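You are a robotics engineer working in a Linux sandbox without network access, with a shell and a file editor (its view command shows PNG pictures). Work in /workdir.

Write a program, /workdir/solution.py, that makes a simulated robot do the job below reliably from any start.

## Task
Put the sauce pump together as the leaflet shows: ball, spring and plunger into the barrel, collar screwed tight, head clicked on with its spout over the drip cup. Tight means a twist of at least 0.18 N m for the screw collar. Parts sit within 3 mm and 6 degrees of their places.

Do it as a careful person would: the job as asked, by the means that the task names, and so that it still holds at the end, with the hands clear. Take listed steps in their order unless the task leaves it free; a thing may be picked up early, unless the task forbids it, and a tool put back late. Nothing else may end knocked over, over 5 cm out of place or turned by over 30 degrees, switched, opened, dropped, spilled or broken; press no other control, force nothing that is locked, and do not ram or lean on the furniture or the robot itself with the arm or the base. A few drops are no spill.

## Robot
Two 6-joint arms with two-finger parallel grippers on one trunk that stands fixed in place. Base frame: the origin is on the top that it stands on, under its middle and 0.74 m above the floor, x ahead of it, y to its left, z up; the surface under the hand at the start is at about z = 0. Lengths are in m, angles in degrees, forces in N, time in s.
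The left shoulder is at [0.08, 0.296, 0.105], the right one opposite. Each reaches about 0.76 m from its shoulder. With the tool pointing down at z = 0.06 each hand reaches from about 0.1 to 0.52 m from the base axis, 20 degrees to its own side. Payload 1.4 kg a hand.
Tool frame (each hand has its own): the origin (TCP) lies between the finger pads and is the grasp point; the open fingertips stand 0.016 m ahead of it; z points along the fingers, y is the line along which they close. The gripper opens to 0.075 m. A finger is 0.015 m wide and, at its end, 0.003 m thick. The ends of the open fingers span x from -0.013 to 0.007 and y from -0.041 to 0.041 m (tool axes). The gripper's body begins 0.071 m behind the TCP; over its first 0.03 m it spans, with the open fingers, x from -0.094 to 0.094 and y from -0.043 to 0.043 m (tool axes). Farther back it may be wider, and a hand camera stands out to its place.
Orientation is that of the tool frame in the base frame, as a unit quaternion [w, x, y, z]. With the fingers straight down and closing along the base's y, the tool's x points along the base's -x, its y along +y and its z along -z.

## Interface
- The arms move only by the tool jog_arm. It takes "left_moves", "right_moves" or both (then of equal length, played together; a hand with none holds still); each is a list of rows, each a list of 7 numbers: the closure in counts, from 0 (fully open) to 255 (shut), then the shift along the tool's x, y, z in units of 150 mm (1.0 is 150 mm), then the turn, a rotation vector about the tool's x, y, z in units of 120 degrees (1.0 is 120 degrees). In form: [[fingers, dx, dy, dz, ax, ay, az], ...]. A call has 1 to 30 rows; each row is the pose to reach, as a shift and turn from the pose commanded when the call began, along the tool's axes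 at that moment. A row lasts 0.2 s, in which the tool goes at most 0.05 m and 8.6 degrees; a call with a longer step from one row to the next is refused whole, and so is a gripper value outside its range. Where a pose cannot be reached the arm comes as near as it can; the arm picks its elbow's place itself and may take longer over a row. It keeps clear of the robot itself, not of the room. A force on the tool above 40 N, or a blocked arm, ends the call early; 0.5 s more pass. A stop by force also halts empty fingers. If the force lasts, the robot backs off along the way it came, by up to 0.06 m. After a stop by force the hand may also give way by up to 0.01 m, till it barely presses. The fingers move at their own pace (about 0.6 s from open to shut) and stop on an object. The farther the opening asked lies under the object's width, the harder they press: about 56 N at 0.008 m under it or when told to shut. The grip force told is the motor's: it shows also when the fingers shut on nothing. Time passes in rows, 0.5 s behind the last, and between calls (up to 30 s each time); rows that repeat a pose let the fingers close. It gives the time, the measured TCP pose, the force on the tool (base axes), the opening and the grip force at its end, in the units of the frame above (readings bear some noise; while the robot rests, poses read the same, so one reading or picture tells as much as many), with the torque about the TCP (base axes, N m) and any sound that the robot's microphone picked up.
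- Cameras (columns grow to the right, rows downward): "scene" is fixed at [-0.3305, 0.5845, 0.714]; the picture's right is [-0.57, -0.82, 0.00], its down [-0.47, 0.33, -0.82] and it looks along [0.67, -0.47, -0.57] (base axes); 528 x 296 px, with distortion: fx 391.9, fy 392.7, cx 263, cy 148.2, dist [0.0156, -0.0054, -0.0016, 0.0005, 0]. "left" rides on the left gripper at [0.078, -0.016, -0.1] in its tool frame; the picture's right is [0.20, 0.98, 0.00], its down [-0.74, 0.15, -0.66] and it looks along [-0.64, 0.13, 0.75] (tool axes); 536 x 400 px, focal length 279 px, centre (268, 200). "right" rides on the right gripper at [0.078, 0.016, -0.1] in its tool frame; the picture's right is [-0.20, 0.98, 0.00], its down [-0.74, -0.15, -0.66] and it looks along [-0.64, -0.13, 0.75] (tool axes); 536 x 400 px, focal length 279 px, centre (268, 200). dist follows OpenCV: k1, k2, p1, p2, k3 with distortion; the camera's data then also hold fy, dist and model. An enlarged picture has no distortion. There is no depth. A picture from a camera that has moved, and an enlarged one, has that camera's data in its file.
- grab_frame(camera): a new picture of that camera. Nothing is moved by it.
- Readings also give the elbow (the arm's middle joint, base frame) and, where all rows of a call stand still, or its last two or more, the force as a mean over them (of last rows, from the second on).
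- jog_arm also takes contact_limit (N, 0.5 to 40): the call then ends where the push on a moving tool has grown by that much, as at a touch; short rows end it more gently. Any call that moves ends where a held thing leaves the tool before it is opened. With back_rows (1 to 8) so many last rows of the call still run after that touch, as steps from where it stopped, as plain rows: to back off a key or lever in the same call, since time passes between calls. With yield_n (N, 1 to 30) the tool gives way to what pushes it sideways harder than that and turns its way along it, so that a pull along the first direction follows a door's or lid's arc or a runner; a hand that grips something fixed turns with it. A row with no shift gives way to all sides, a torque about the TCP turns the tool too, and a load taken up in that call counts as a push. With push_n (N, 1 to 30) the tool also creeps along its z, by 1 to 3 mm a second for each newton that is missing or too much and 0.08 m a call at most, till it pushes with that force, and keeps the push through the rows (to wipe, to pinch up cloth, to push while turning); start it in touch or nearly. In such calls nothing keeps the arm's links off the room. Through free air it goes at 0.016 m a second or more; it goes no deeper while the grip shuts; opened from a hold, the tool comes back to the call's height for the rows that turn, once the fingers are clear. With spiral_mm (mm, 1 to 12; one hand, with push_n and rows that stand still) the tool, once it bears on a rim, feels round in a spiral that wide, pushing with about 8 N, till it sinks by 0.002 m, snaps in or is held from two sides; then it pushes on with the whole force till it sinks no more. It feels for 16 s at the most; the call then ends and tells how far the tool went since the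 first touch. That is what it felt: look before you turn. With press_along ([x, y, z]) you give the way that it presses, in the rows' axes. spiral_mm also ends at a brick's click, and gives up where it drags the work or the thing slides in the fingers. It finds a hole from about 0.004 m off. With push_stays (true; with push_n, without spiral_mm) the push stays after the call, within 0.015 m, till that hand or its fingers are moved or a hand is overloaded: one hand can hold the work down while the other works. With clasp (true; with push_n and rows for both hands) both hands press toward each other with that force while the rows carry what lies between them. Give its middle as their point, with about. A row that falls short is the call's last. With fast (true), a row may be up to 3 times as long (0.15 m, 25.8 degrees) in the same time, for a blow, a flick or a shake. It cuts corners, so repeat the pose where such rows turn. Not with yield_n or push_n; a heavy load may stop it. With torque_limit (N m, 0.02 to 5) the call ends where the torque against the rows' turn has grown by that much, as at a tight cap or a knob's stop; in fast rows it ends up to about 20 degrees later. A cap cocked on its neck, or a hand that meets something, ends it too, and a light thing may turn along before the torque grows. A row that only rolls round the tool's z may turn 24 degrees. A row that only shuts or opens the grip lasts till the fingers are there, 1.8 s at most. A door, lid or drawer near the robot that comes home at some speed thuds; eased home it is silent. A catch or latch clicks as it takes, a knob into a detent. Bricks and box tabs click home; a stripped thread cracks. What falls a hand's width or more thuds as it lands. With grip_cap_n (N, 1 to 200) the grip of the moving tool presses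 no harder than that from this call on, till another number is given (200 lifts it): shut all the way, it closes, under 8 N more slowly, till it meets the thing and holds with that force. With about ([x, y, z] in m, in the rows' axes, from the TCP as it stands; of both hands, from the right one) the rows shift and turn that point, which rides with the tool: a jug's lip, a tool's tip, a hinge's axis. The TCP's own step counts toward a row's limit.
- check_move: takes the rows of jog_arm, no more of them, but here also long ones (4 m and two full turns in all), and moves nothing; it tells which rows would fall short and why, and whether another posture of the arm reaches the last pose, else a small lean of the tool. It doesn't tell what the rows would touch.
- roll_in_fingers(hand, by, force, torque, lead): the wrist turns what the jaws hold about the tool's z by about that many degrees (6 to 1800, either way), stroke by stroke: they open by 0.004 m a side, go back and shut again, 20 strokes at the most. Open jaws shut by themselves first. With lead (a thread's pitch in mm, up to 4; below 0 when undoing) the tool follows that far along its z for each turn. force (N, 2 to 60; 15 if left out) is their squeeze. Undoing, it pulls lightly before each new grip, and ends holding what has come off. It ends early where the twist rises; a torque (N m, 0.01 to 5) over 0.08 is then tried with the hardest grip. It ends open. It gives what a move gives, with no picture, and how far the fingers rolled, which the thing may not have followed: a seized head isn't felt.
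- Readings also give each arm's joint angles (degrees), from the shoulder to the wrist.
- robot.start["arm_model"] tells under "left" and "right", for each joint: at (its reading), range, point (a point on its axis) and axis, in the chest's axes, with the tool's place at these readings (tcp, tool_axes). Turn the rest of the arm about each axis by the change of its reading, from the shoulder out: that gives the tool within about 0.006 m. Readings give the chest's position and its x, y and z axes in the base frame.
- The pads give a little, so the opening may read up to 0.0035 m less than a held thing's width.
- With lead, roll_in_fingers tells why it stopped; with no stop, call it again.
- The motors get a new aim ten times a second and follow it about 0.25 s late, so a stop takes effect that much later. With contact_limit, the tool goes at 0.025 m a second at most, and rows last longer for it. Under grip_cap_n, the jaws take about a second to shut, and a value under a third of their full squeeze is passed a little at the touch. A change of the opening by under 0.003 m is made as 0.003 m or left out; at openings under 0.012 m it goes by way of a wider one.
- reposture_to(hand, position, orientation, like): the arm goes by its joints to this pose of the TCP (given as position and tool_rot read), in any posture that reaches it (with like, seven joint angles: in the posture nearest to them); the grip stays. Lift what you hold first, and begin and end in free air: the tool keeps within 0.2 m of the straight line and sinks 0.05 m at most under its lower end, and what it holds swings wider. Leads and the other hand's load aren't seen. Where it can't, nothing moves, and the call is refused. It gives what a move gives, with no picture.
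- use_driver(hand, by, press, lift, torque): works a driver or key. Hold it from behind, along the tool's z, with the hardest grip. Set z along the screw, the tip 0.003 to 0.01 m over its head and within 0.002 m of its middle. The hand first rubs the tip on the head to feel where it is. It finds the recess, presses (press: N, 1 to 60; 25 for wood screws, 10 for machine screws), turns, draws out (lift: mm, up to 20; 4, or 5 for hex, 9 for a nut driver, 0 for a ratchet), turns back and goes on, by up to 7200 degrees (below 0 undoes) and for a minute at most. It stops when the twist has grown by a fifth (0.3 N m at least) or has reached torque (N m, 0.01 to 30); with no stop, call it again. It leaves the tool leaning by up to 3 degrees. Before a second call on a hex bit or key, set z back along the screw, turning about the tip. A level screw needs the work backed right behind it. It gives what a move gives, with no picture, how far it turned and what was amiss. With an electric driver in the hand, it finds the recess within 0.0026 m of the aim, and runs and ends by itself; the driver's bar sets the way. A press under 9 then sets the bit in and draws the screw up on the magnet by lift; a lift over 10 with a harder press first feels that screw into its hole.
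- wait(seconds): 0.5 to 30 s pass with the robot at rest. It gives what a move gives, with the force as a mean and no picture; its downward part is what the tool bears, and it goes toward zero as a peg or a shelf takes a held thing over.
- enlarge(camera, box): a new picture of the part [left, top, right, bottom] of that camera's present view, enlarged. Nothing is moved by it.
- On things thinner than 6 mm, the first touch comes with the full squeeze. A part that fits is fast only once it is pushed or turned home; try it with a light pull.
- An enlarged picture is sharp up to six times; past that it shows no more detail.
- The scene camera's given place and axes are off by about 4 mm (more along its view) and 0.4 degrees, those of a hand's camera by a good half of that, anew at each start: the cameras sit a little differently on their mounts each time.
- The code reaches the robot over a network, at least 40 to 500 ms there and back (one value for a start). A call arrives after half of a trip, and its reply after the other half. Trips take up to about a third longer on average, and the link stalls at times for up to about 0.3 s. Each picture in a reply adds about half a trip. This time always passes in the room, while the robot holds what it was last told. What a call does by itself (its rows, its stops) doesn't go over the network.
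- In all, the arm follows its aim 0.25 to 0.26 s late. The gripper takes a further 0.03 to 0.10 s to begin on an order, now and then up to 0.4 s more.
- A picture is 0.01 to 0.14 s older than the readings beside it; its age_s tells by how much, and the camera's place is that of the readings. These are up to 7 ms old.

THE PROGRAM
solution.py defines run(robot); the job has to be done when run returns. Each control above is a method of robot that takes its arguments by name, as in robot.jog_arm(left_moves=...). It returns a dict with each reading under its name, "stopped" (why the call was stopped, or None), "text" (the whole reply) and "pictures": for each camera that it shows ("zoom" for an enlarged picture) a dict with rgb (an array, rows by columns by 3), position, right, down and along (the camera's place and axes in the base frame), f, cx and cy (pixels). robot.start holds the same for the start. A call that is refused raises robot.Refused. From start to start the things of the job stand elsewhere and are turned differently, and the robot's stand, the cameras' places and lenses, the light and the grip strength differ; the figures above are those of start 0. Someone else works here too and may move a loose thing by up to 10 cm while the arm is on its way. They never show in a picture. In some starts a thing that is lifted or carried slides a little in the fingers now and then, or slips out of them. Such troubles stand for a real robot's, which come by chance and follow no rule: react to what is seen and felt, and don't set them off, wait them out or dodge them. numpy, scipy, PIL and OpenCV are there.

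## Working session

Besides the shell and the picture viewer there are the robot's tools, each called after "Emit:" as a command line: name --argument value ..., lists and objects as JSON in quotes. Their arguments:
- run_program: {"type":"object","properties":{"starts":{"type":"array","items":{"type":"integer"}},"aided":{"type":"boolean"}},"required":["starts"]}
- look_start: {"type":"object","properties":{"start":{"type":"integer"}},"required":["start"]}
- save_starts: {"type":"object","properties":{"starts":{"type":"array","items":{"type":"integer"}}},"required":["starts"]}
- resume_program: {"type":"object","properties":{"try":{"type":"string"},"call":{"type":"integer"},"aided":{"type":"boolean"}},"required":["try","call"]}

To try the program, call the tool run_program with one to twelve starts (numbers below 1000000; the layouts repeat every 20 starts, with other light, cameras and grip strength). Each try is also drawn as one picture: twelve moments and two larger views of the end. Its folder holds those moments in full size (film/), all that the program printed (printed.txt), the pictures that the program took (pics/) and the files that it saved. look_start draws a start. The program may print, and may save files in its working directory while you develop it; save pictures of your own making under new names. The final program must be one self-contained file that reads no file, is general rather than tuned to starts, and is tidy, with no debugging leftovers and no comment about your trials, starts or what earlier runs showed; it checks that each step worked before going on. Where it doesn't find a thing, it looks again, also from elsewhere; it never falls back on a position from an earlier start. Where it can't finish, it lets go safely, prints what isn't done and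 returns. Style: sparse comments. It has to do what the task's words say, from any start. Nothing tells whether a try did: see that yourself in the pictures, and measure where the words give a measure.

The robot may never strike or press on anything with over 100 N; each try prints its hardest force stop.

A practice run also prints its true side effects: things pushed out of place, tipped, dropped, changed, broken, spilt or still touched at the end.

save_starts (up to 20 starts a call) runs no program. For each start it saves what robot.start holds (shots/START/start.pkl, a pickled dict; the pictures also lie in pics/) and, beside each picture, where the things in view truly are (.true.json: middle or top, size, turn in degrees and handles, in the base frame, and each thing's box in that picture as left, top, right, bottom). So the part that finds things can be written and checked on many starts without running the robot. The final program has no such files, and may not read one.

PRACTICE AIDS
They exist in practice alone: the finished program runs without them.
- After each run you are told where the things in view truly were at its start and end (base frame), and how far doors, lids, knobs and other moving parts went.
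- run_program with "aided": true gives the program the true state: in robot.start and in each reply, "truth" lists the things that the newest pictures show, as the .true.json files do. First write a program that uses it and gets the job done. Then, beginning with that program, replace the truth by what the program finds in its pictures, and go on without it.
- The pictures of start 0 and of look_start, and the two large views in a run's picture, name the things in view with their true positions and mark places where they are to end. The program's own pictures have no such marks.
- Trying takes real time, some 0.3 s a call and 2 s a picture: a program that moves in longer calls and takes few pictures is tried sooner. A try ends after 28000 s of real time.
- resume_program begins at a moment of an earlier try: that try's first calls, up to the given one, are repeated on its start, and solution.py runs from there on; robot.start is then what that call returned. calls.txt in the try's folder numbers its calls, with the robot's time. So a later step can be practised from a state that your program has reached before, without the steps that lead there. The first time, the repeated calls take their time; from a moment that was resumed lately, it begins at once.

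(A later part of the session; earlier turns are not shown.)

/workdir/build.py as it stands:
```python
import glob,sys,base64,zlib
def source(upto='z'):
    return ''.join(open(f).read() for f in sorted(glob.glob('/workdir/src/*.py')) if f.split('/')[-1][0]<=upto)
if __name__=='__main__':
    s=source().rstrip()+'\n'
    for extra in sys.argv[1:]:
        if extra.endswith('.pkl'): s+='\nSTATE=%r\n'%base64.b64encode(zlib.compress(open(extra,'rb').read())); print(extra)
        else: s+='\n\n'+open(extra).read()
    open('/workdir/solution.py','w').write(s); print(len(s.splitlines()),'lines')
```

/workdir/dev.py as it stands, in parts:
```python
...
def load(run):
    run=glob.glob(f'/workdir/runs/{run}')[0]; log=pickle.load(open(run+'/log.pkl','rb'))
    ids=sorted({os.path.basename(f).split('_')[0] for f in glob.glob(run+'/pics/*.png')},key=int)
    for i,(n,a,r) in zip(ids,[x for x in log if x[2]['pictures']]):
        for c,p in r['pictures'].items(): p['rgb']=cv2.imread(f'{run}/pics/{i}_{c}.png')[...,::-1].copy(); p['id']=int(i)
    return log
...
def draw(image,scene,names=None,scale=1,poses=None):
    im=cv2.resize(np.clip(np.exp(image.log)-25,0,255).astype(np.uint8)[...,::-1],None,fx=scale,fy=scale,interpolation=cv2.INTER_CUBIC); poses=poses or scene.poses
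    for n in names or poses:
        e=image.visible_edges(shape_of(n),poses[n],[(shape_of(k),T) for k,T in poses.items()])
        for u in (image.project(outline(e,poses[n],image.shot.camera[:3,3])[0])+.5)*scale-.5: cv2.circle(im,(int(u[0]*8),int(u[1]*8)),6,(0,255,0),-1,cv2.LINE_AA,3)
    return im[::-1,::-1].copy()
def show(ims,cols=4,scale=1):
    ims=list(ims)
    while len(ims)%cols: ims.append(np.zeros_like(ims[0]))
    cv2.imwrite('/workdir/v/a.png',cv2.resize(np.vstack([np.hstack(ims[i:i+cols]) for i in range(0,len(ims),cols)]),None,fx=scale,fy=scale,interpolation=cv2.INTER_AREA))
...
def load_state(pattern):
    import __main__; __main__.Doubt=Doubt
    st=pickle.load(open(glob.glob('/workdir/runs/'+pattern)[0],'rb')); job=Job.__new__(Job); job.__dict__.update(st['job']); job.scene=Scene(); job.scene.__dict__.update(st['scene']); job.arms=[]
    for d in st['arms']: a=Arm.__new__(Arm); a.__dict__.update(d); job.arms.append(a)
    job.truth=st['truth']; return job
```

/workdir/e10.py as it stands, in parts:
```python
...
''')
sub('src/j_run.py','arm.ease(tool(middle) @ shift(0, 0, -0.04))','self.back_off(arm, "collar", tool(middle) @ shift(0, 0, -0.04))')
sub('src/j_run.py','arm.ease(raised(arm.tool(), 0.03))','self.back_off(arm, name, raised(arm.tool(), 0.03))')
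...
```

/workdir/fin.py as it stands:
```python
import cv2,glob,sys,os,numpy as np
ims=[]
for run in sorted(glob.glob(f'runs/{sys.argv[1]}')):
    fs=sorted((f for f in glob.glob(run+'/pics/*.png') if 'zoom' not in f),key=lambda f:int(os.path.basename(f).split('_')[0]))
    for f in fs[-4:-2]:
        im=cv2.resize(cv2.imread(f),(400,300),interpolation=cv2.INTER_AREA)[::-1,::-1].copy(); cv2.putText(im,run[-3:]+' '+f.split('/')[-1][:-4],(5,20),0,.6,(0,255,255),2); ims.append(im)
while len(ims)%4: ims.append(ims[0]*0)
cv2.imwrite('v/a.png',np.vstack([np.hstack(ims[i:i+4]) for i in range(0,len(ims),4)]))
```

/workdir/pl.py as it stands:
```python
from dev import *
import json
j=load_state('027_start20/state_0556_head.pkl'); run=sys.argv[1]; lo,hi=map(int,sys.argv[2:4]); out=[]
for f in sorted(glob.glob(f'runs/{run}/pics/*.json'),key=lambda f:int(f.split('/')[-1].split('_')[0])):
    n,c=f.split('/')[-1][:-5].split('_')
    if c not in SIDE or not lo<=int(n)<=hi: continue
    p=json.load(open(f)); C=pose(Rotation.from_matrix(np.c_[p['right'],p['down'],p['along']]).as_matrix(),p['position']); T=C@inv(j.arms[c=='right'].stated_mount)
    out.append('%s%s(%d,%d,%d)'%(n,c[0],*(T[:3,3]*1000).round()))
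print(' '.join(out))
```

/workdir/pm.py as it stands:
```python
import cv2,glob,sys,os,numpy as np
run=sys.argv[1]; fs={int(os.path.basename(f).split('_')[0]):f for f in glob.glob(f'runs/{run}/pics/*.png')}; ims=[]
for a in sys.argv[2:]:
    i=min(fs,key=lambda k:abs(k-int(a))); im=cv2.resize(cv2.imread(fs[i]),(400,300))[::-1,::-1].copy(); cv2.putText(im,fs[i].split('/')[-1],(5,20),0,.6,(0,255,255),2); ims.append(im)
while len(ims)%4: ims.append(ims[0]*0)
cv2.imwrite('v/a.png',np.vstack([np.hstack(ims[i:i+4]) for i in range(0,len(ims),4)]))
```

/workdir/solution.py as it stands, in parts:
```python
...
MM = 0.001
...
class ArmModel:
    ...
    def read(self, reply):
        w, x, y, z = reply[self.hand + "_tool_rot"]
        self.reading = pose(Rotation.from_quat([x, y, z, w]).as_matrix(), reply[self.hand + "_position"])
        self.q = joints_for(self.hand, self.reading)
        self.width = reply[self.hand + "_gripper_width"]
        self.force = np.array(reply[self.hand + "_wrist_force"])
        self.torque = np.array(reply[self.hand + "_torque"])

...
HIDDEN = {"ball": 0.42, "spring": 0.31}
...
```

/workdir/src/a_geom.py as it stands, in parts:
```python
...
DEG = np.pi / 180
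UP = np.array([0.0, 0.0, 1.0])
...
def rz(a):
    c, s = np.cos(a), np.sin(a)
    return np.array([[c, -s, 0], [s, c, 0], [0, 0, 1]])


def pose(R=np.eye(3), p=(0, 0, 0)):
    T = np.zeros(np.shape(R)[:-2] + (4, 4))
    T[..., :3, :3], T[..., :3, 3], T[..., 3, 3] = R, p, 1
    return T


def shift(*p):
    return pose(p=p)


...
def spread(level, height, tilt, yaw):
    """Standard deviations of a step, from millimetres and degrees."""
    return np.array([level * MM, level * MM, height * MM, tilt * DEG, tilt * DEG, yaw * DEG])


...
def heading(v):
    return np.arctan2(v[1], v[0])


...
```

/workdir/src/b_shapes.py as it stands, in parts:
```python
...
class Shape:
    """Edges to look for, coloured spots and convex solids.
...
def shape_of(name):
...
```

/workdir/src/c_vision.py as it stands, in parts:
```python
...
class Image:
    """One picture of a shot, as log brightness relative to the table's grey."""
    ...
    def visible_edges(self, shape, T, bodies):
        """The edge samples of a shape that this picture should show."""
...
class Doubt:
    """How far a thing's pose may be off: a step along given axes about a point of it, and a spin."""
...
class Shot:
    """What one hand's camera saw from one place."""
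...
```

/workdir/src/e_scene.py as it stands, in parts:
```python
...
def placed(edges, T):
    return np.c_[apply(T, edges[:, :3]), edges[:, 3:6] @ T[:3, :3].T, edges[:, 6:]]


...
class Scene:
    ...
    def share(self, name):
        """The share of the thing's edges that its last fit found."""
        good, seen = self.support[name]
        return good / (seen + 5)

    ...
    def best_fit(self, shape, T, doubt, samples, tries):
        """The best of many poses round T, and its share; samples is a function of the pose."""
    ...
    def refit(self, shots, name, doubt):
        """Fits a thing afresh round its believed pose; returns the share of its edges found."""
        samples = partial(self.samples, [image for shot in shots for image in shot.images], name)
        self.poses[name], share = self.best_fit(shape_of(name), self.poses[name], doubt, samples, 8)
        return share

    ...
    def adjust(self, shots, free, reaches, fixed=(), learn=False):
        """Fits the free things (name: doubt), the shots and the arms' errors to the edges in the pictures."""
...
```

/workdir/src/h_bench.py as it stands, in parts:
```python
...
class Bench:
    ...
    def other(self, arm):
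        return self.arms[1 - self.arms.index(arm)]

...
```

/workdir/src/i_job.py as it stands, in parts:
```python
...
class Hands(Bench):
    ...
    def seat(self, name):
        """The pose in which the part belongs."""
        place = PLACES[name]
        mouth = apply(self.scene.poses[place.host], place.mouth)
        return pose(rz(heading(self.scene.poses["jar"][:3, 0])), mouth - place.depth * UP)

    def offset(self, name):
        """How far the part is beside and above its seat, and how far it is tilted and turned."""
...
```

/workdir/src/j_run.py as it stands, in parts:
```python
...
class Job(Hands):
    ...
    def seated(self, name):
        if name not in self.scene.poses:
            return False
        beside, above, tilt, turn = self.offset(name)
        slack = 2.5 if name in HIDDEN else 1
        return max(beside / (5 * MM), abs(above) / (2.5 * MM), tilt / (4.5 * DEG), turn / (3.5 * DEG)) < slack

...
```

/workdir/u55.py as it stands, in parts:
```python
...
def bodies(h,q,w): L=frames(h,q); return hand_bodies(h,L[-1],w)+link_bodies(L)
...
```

View /workdir/v/a.png

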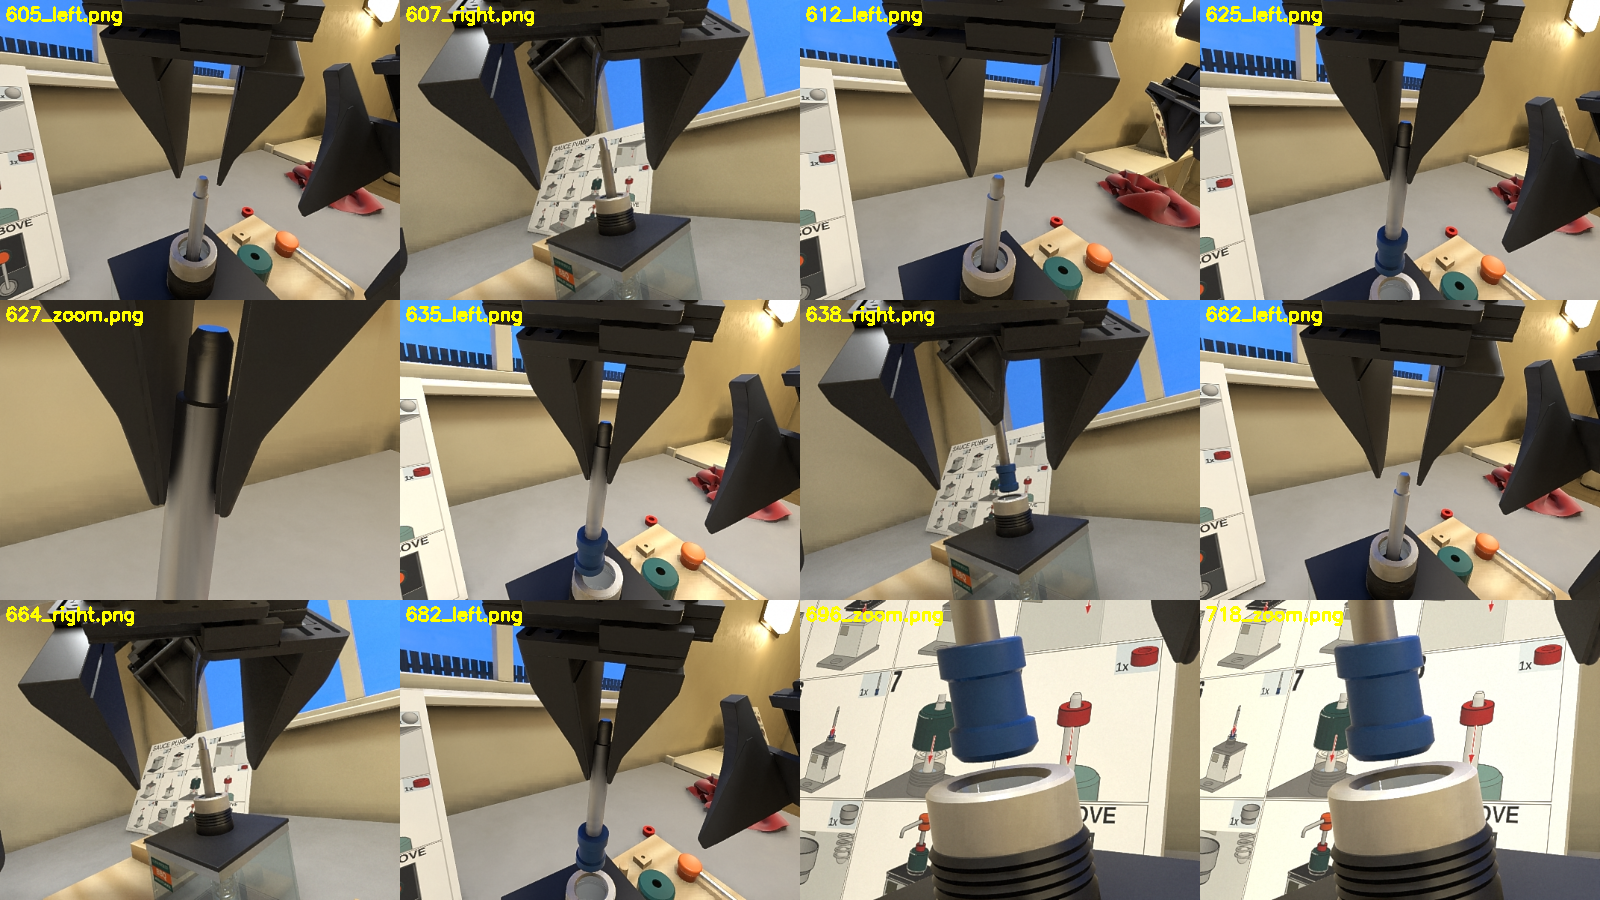

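```bash
cd /workdir && cat > u71.py <<'EOF'
from dev import *
import json
j=load_state('027_start20/state_0556_head.pkl'); sc=j.scene; run='runs/037_start137/pics/'
def pic(n,c):
    p=json.load(open(f'{run}{n}_{c}.json')); p={k:(np.array(v) if isinstance(v,list) else v) for k,v in p.items()}
    p['rgb']=cv2.imread(f'{run}{n}_{c}.png')[...,::-1].copy(); return p
print({k:np.round(T[:3,3]*1000,1) for k,T in sc.poses.items() if k in('jar','lid','barrel','plunger')}, list(pic(351,'left')))
J0=sc.poses['jar']; old=dict(sc.poses)
print('rel',[(k,np.round((inv(J0)@old[k])[:3,3]*1000,1)) for k in('lid','barrel','plunger')], np.degrees(heading(J0[:3,0])))
EOF
python3 u71.py; grep -n "class Image" -A24 src/c_vision.py; grep -n "def true_camera" -A10 src/*.py | cut -d- -f3-; sed -n 176,190p src/b_shapes.py; grep -n "def find" -A32 src/h_bench.py; grep -n "def lose" -A14 src/h_bench.py
```

```text
{'jar': array([258.9,  51.3,   0.5]), 'lid': array([258. ,  50.6, 101. ]), 'plunger': array([258.6,  50.5, 101.5]), 'barrel': array([258.7,  50. ,  30.2])} ['position', 'right', 'down', 'along', 'f', 'cx', 'cy', 'age_s', 'rgb']
rel [('lid', array([  0.7,  -1.2, 100.5])), ('barrel', array([ 1.3, -0.4, 29.7])), ('plunger', array([  0.9,  -0.6, 101. ]))] -82.70357329818377
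7:class Image:
8-    """One picture of a shot, as log brightness relative to the table's grey."""
9-    DIRECTIONS = 8
10-
11-    def __init__(self, shot, picture):
12-        self.shot, self.f = shot, float(picture["f"])
13-        self.centre = np.array([picture["cx"], picture["cy"]]) - 0.5
14-        self.log = cv2.GaussianBlur(np.log(np.asarray(picture["rgb"], np.float32) + 25), (0, 0), 0.7)
15-        self.size = np.array(self.log.shape[1::-1])
16-        self.cache, self.open, self.unexplained = {}, None, 1
17-
18-    def project(self, points):
19-        local = (points - self.shot.camera[:3, 3]) @ self.shot.camera[:3, :3]
20-        return self.centre + self.f * local[..., :2] / np.maximum(local[..., 2:], 1e-3)
21-
22-    def contains(self, points, border=4):
23-        pixels = self.project(points)
24-        return ((pixels > border) & (pixels < self.size - 1 - border)).all(-1)
25-
26-    def rays(self, cell):
27-        u, v = np.meshgrid(*(np.arange(cell / 2, n, cell) - c for n, c in zip(self.size, self.centre + 0.5)))
28-        return np.dstack([u / self.f, v / self.f, np.ones_like(u)]) @ self.shot.camera[:3, :3].T
29-
30-    def open_view(self):
31-        """1 where the robot does not block the view."""
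src/d_model.py:37:    def true_camera(self, reading, q, errors=None):
        errors = self.errors if errors is None else errors
        links = frames(self.hand, q)
        bent = q + errors[6:12] - np.r_[0, errors[12:16], 0] * gravity_torques(links)
        tool = self.footing(errors) @ forward(self.hand, bent) @ inv(links[-1]) @ reading @ inv(self.stated_mount)
        return tool @ self.mount @ twisted(np.eye(4), errors[:6])

    def sensitivity(self, reading, q):
        base = self.true_camera(reading, q)
        nudges = self.errors + 1e-5 * np.eye(len(self.errors))
        return np.array([between(base, self.true_camera(reading, q, errors)) for errors in nudges]).T / 1e-5
        "leaflet": leaflet_shape,
        "jar": jar_shape,
        "lid": lid_shape,
        "barrel": barrel_shape,
        "ball": ball_shape,
        "spring": spring_shape,
        "plunger": lambda: Shape("blue").drum(9.5, (0, 21)).drum(11.3, (2, 7.7)).drum(11.3, (21.2, 29.2))
        .drum(6, (29, 99)).drum(4.5, (99, 113), bevel=2).paint(circle(9, 29, 8)),
        "collar": lambda: Shape("teal").drum(25.8, (0, 36), bevel=2.8).ring(6.7, 36).paint(circle(17, 36, 12)),
        "ring": lambda: Shape("red").drum(12.9, (0, 12)).ring(6.5, 12).paint(circle(10, 12, 12)),
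        "head": head_shape,
        "cup": cup_shape,
        "berth of the spout": lambda: Shape().block((-12, 12), (-114, -19), (7, 31)).block((-12, 12), (-114, -90), (-4, 7)),
        "far bench": lambda: Shape().block((280, 600), (-130, 300), (0, 75)),
    }[name]().finish(10 if name in ("left board", "right board", "leaflet", "jar", "far bench") else 4)
199:    def find(self, name, hints=()):
200-        """Looks for a lost thing, first round the place where it was and then all over the bench."""
201-        shots = []
202-        for area in (area_round(self.lost[name], 0.14), BENCH, BENCH):
203-            counts = np.ceil((area[1] - area[0]) / 0.29).astype(int)
204-            for cell in itertools.product(*map(range, counts)):
205-                spot = area[0] + (area[1] - area[0]) * (np.add(cell, 0.5) + self.scene.rng.uniform(-0.15, 0.15, 2)) / counts
206-                shots += self.look(np.vstack([circle(0.12, 0.02, at=spot), circle(0.06, 0.02, at=spot)]), dip=62 * DEG)
207-            if shots and self.locate(name, shots, area, hints):
208-                return
209-        raise Setback(f"the {name} is nowhere to be seen")
210-
211-    def take_stock(self):
212-        """Surveys the bench, calibrates the arms and finds the parts."""
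213-        scene, shots = self.scene, self.survey()
214-        scene.calibrate(shots)
215-        areas = {name: np.clip(BENCH, (0, -0.03), 1) if name in ("lid", "barrel", "plunger") else np.clip(BENCH, -1, (1, 0.15))
216-                 for name in PARTS}
217-        for name in ("lid", "plunger", "collar", "head", "ring", "cup"):
218-            scene.poses[name] = scene.search(shots, name, areas[name], count=5)[0]
219-        scene.adjust(shots, {name: LOOSE if name in PARTS else FLAT for name in scene.poses if name != "leaflet"},
220-                     (2, 1.5, 1, 1), learn=True)
221-        scene.adjust(shots, {"leaflet": FLAT}, (4, 3, 2))
222-        for name in PARTS:
223-            if name not in scene.poses or scene.share(name) < SEEN:
224-                self.lost[name] = scene.poses.pop(name, pose(p=(*areas[name].mean(0), 0)))
225-        for name in sorted(self.lost, key=lambda name: -TALLEST.get(name, 0)):
226-            for shot in shots:
227-                shot.images[0].ignore(scene.bodies(*["leaflet"] * (name == "barrel")))
228-            self.locate(name, shots, areas[name], tries=5)
229-
230-
161:    def lose(self, name):
162-        self.lost[name] = self.scene.poses.pop(name, self.lost.get(name))
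163-
164-    def refute(self, name):
165-        """Loses the thing, and makes its believed place count for less."""
166-        self.scene.refuted[name].append(apply(self.scene.poses[name], shape_of(name).middle))
167-        self.lose(name)
168-
169-    def confirm(self, name, T, shots):
170-        """Looks closely at a likely place of a lost thing; tells whether it is there."""
171-        scene, doubt, middle = self.scene, LOOSE if name in PARTS else FLAT, apply(T, shape_of(name).middle)
172-        close = self.look(apply(T, shape_of(name).skin))
173-        if close:
174-            T, fits = scene.search(close, name, middle[:2] + [[-0.035], [0.035]], [T], 6)[0], []
175-            guesses = {"spring": [(T, 90)], "head": [(T, 90)] + [(T @ roll, 10) for roll in HEAD_ROLLS]}
```

```bash
cd /workdir && python3 pl.py 037_start137 735 900; python3 pm.py 037_start137 352 354 432 434 760 765 775 785 795 805 830 860
```

```text
735l(271,51,247) 738r(201,-23,195) 764l(263,57,236) 766r(201,-24,195) 771l(269,46,229) 783l(268,50,262) 786r(199,-24,192) 808l(377,128,170) 811l(336,40,173) 815r(330,-138,173) 818r(306,-76,175) 823l(259,124,175) 826l(321,184,189) 829l(232,147,178) 832l(287,221,175) 836r(143,-363,172) 838r(143,-363,172) 841r(176,-152,184) 845l(206,-53,175) 848l(174,158,174) 853r(179,-24,183) 857l(161,413,168) 860l(202,372,174) 864r(362,-396,180) 867r(285,-372,185) 870r(367,-139,170) 873r(364,-85,173) 877l(371,126,175) 880l(415,163,172) 884l(377,406,182) 887l(391,385,187) 891r(360,-460,163) 894r(355,-511,161) 899l(-148,204,166)
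```

View /workdir/v/a.png

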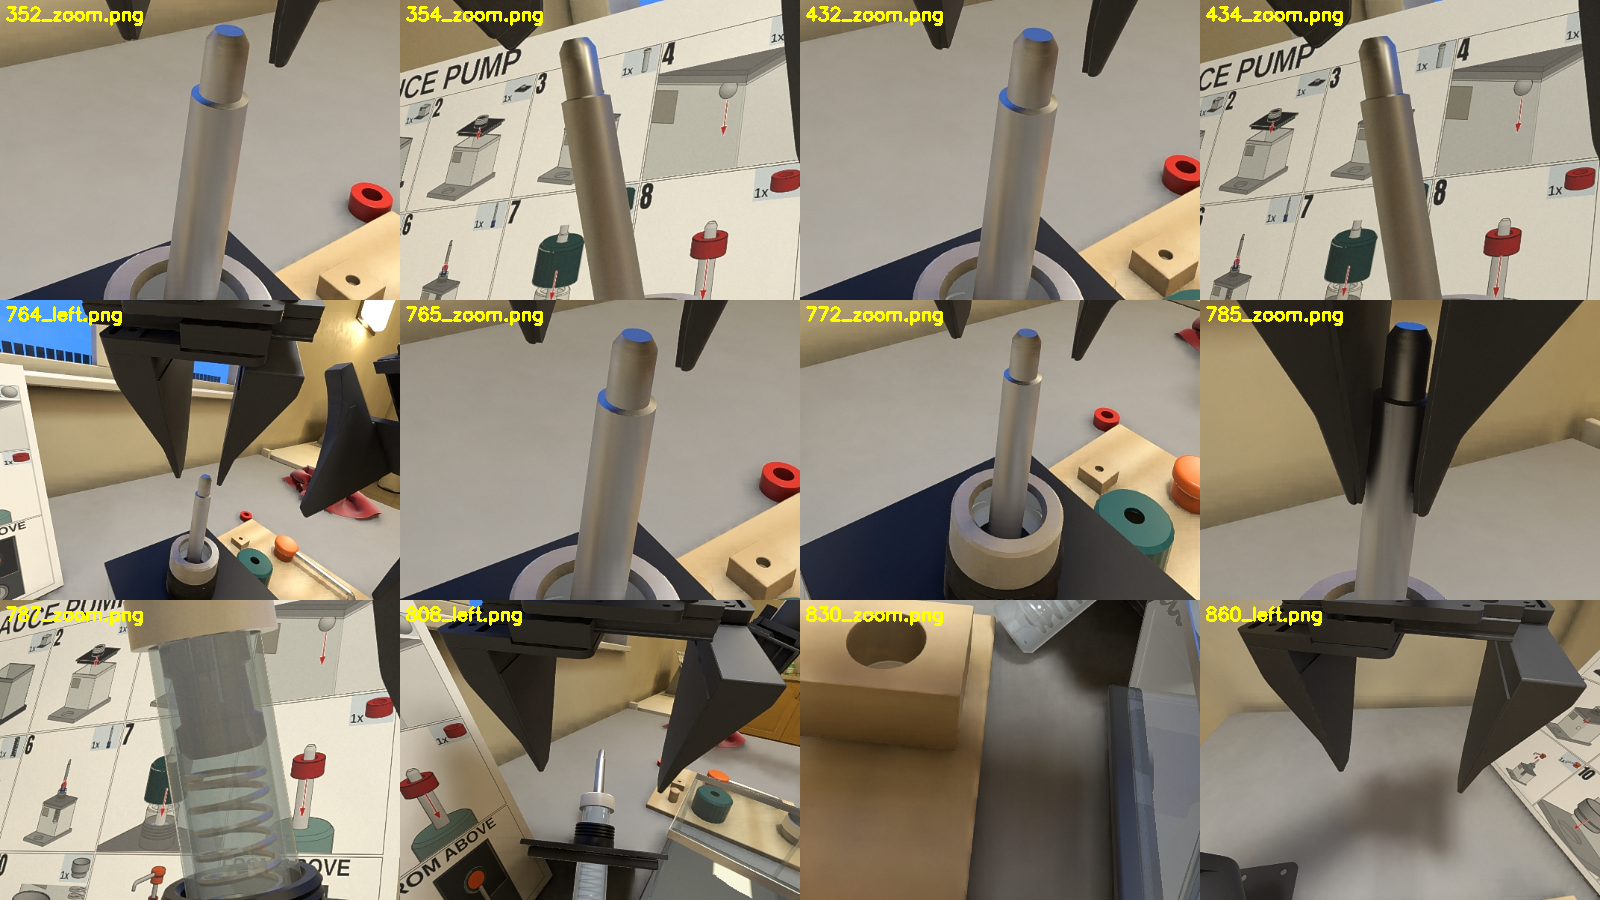

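```bash
cd /workdir && cat > u71.py <<'EOF'
from dev import *
import json
j=load_state('027_start20/state_0556_head.pkl'); sc=j.scene; run='runs/037_start137/pics/'
def pic(n,c):
    p=json.load(open(f'{run}{n}_{c}.json')); p={k:(np.array(v) if isinstance(v,list) else v) for k,v in p.items()}
    p['rgb']=cv2.imread(f'{run}{n}_{c}.png')[...,::-1].copy(); return p
J=pose(rz(-94*DEG),np.array([0.2739,0.0413,0]))
j.built=['jar','lid','barrel']; j.lost={}; ims=[]
for nl,nr in [(351,353),(431,433),(605,607)]:
    sc.poses={'jar':J,'lid':J@shift(0,0,0.1),'barrel':J@shift(0,0,0.029)}
    shots=[]
    for n,h in ((nl,'left'),(nr,'right')):
        arm=j.arms[h=='right']; arm.held=None; s=Shot(arm,j.other(arm),pic(n,h)); s.other_bodies=[]; s.width=0.075 if h=='right' else 0.03
        start=s.camera.copy(); best=None
        for k in range(5):
            s.camera=start if best is None or k<3 else best[1]
            view=Shape(); im=s.images[0]
            e=np.vstack([placed(im.visible_edges(shape_of(m),sc.poses[m],sc.bodies()),sc.poses[m]) for m in ('jar','lid','barrel')])
            view.edges=sc.rng.permutation(e); view.middle,view.radius=e[:,:3].mean(0),0.3
            T,sh=sc.best_fit(view,np.eye(4),Doubt(spread(8,8,3,3) if k<3 else spread(3,3,1,1),pivot=J[:3,3]+0.13*UP),lambda _:[(im,view.edges)],10)
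            if best is None or sh>best[0]: best=(sh,inv(T)@s.camera)
        s.camera=best[1]; s.images.append(Image(s,pic(n+1,'zoom'))); shots.append(s); print(h,round(best[0],2),end=' ')
    for s in shots: s.knowledge=np.diag(spread(30,30,6,6)**-2)
    sc.adjust(shots,{},(3,2,1.5,1),['jar','lid','barrel'])
    sc.poses['plunger']=j.seat('plunger'); d=Doubt(spread(1.2,2.5,2,3),0.01)
    sc.refit(shots,'plunger',d); sc.adjust(shots,{'plunger':d},(1,.7,.5),['jar','lid','barrel'])
    b,a,t,_=j.offset('plunger'); print(nl,'beside %.1f above %.1f tilt %.1f'%(b*1e3,a*1e3,t/DEG),{k:round(sc.share(k),2) for k in sc.poses})
    ims+=[draw(s.images[i],sc) for s in shots for i in (0,1)]
show([cv2.resize(i,(400,300)) for i in ims])
EOF
timeout 200 python3 u71.py
```

```text
left 0.81 right 0.74 351 beside 0.7 above -1.3 tilt 0.7 {'jar': np.float64(0.51), 'lid': np.float64(0.91), 'barrel': np.float64(0.8), 'plunger': np.float64(0.86)}
left 0.8 right 0.73 431 beside 0.7 above -1.4 tilt 0.7 {'jar': np.float64(0.44), 'lid': np.float64(0.91), 'barrel': np.float64(0.77), 'plunger': np.float64(0.87)}
left 0.81 right 0.79 605 beside 0.7 above -1.3 tilt 0.6 {'jar': np.float64(0.44), 'lid': np.float64(0.92), 'barrel': np.float64(0.78), 'plunger': np.float64(0.87)}
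```

View /workdir/v/a.png

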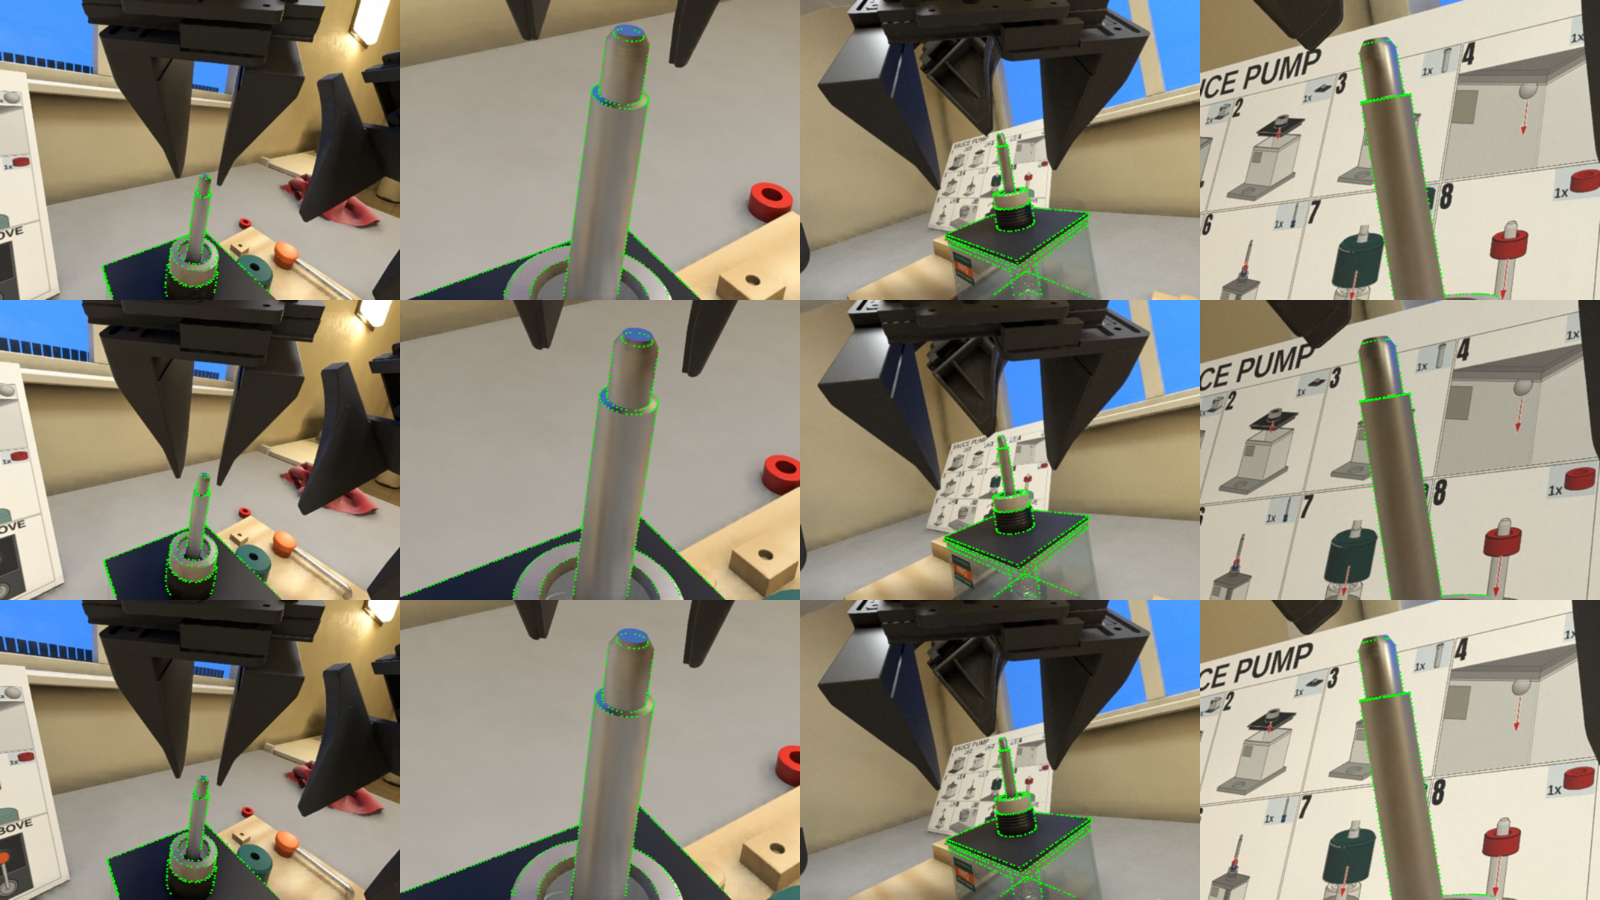

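```bash
cd /workdir && cat > u72.py <<'EOF'
from dev import *
fs=sorted(glob.glob('runs/0[23]*/state_*_collar.pkl'))[-45:]; out=[]
for f in fs:
    try: j=load_state(f[5:])
    except Exception as e: continue
    if 'plunger' in j.built and 'plunger' in j.scene.poses:
        out.append([j.offset('plunger')[0]*1e3,j.offset('plunger')[1]*1e3,j.offset('plunger')[2]/DEG,j.offset('barrel')[1]*1e3,j.offset('lid')[1]*1e3])
out=np.array(out); print(len(out),'plunger beside, above, tilt | barrel above | lid above'); print('min',out.min(0),'\nmean',out.mean(0),'\nmax',out.max(0)); print(np.sort(out[:,1])); print(out[np.argsort(out[:,1])[:4]])
fs=sorted(glob.glob('runs/0[23]*/state_*_cup.pkl'))[-40:]; out=[]
for f in fs:
    try: j=load_state(f[5:])
    except Exception as e: continue
    if all(k in j.scene.poses for k in('head','ring','collar','plunger')): out.append([j.offset(k)[1]*1e3 for k in('lid','barrel','plunger','collar','ring','head')])
out=np.array(out); print(len(out),'above at the end: lid barrel plunger collar ring head'); print('min',out.min(0),'\nmean',out.mean(0),'\nmax',out.max(0))
EOF
timeout 150 python3 u72.py; grep -n "^HIDDEN\|^SURE\|^SEEN" src/*.py
```

```text
45 plunger beside, above, tilt | barrel above | lid above
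min [ 0.25 -2.52  0.22  0.13 -0.78] 
mean [ 0.83 -1.12  0.75  0.57  0.06] 
max [1.54 0.3  1.99 1.67 0.8 ]
[-2.52 -2.23 -2.   -1.89 -1.88 -1.84 -1.83 -1.77 -1.76 -1.62 -1.53 -1.52 -1.47 -1.45 -1.4  -1.4  -1.39 -1.34 -1.34 -1.32 -1.29 -1.15 -1.13 -1.12 -1.07 -1.03 -0.93 -0.93
 -0.92 -0.91 -0.9  -0.86 -0.77 -0.65 -0.64 -0.61 -0.59 -0.43 -0.35 -0.3  -0.28 -0.12 -0.1  -0.1   0.3 ]
[[ 1.53 -2.52  0.31  1.42  0.25]
 [ 0.89 -2.23  0.43  0.8   0.31]
 [ 0.35 -2.    0.28  0.97  0.38]
 [ 1.25 -1.89  0.26  0.49 -0.15]]
40 above at the end: lid barrel plunger collar ring head
min [-0.99 -0.14 -1.16 -0.1  -0.46 -0.92] 
mean [-0.36  0.47 -0.55  0.47  0.   -0.48] 
max [ 0.11  1.03  0.18  1.33  0.51 -0.11]
src/h_bench.py:12:SEEN, SURE = 0.5, 0.6
src/h_bench.py:13:HIDDEN = {"ball": 0.42, "spring": 0.31}
```

```bash
cd /workdir && python3 - <<'EOF'
p='src/j_run.py'; s=open(p).read()
old="        slack = 2.5 if name in HIDDEN else 1\n"
new="        # The plunger stands loose on its spring until the collar is on.\n        slack = 2.5 if name in (*HIDDEN, \"plunger\") else 1\n"
assert s.count(old)==1; open(p,'w').write(s.replace(old,new))
EOF
python3 build.py && python3 -c "import solution" && diff bak/r036/solution.py solution.py; mkdir -p bak/r039 && cp -r src solution.py bak/r039/
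python3 - <<'EOF'
s=open('/workdir/solution.py').read()
old="        slack = 2.5 if name in (*HIDDEN, \"plunger\") else 1\n"
s=s.replace(old, old+"        print(name, 'beside %.2f above %.2f tilt %.1f' % (beside / MM, above / MM, tilt / DEG)) if beside < 0.02 else None\n")
open('/workdir/solution.py','w').write(s)
EOF
python3 -c "import solution"
```

```text
2222 lines
2125c2125,2126
<         slack = 2.5 if name in HIDDEN else 1
---
>         # The plunger stands loose on its spring until the collar is on.
>         slack = 2.5 if name in (*HIDDEN, "plunger") else 1
```

Emit:
run_program --starts '[137]' --aided true

```text
start 137: the program ran to its end; ended at 1289 s after 730 calls; force stops 0; side effects: none; picture: runs/038_start137/film.png
truly, at the start (base frame, m): sauce pump jar middle [0.236, 0.044, 0.054], turned -94.0 degrees; square pump lid middle [0.207, 0.215, 0.026], turned 97.0 degrees; pump barrel middle [0.327, 0.195, 0.071], turned -92.0 degrees; pump plunger middle [0.329, 0.279, 0.078], turned -92.0 degrees; portion ring middle [0.393, -0.222, 0.006], turned -33.0 degrees; drip cup middle [0.166, -0.115, 0.024], turned -169.0 degrees; spout head middle [0.24, -0.185, 0.022], turned -90.0 degrees; sauce pump leaflet middle [0.512, 0.333, 0.133], turned -87.0 degrees; left pump board middle [0.268, 0.239, 0.02], turned -92.0 degrees; right pump board middle [0.265, -0.14, 0.016], turned -90.0 degrees; napkin middle [0.349, -0.529, 0.021], its own corners [[0.47, -0.515, 0.001], [0.412, -0.596, 0.001], [0.216, -0.547, 0.001], [0.371, -0.435, 0.015]], 26% lying open
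truly, at the end (base frame, m): sauce pump jar middle [0.236, 0.044, 0.054], turned -94.0 degrees; square pump lid middle [0.274, 0.041, 0.117], turned 86.0 degrees; pump barrel middle [0.274, 0.042, 0.088], turned -126.0 degrees; valve ball middle [0.274, 0.042, 0.042], turned -6.0 degrees; pump spring middle [0.274, 0.041, 0.07], turned 148.0 degrees; pump plunger middle [0.274, 0.041, 0.157], turned -143.0 degrees; portion ring middle [0.274, 0.042, 0.161], turned 22.0 degrees; drip cup middle [0.172, 0.05, 0.021], turned 144.0 degrees; screw collar middle [0.274, 0.041, 0.137], turned -98.0 degrees; spout head middle [0.229, 0.043, 0.212], turned -93.0 degrees; left pump board middle [0.268, 0.239, 0.02], turned -92.0 degrees; right pump board middle [0.265, -0.14, 0.016], turned -90.0 degrees; sauce pump leaflet middle [0.512, 0.333, 0.133], turned -87.0 degrees; napkin middle [0.349, -0.529, 0.021], its own corners [[0.47, -0.515, 0.001], [0.412, -0.596, 0.001], [0.216, -0.547, 0.001], [0.371, -0.435, 0.015]], 26% lying open
lid beside 1.18 above 0.20 tilt 0.2
barrel beside 0.29 above -0.18 tilt 0.1
ball beside 0.06 above -0.06 tilt 0.0
spring beside 0.59 above 0.20 tilt 0.1
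plunger beside 0.40 above -0.80 tilt 0.1
collar beside 0.42 above 9.35 tilt 0.2
collar beside 0.42 above 9.35 tilt 0.2
collar beside 0.72 above 0.46 tilt 0.1
ring beside 1.10 above -0.12 tilt 1.3
Setback: the fingers do not get round the head
head beside 0.13 above -0.52 tilt 0.5
cup beside 2.03 above -0.22 tilt 1.2
head beside 0.65 above -0.31 tilt 0.6
cup beside 0.64 above -0.11 tilt 1.3
The pump is together.
```

```bash
cd /workdir && cp bak/r039/solution.py solution.py && python3 -c "import solution" && python3 fin.py '037_start13[2-689]'
```

```text
(no output)
```

View /workdir/v/a.png

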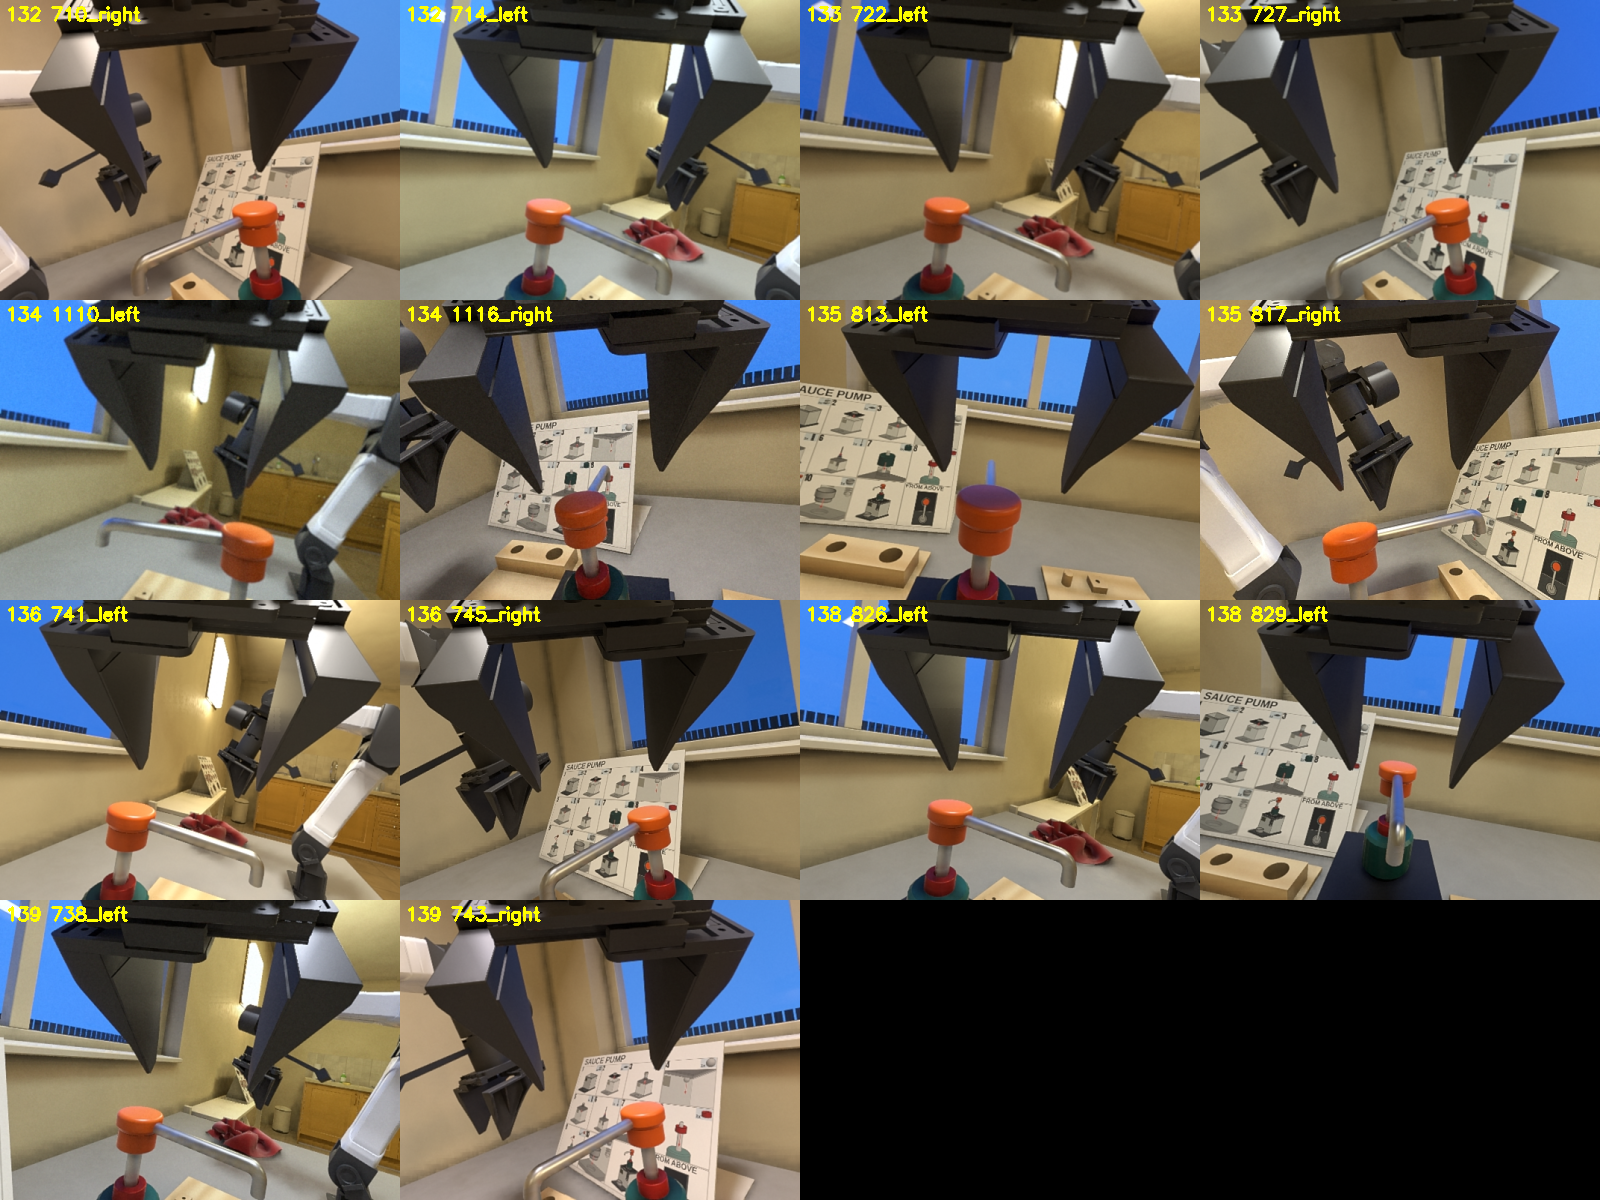

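```bash
cd /workdir && cmp solution.py bak/r039/solution.py && diff bak/r036/solution.py solution.py; grep -n "print(\|open(\|truth\|pickle" solution.py; python3 -c "import solution; print('imports', callable(solution.run))"; python3 - <<'EOF'
import cv2,glob,os,numpy as np
fs=sorted(glob.glob('runs/037_start136/pics/*.png'),key=lambda f:int(os.path.basename(f).split('_')[0]))[-4:]
ims=[cv2.resize(cv2.imread(f),(804,600))[::-1,::-1] for f in fs]
cv2.imwrite('v/a.png',np.vstack([np.hstack(ims[:2]),np.hstack(ims[2:])]))
EOF
```

```text
2125c2125,2126
<         slack = 2.5 if name in HIDDEN else 1
---
>         # The plunger stands loose on its spring until the collar is on.
>         slack = 2.5 if name in (*HIDDEN, "plunger") else 1
2188:                print(f"Setback: {trouble}")
2210:                print(f"Setback: {trouble}")
2219:        print(f"Giving up: {trouble}")
2222:    print("Not done: " + ", ".join(missing) if missing else "The pump is together.")
imports True
```

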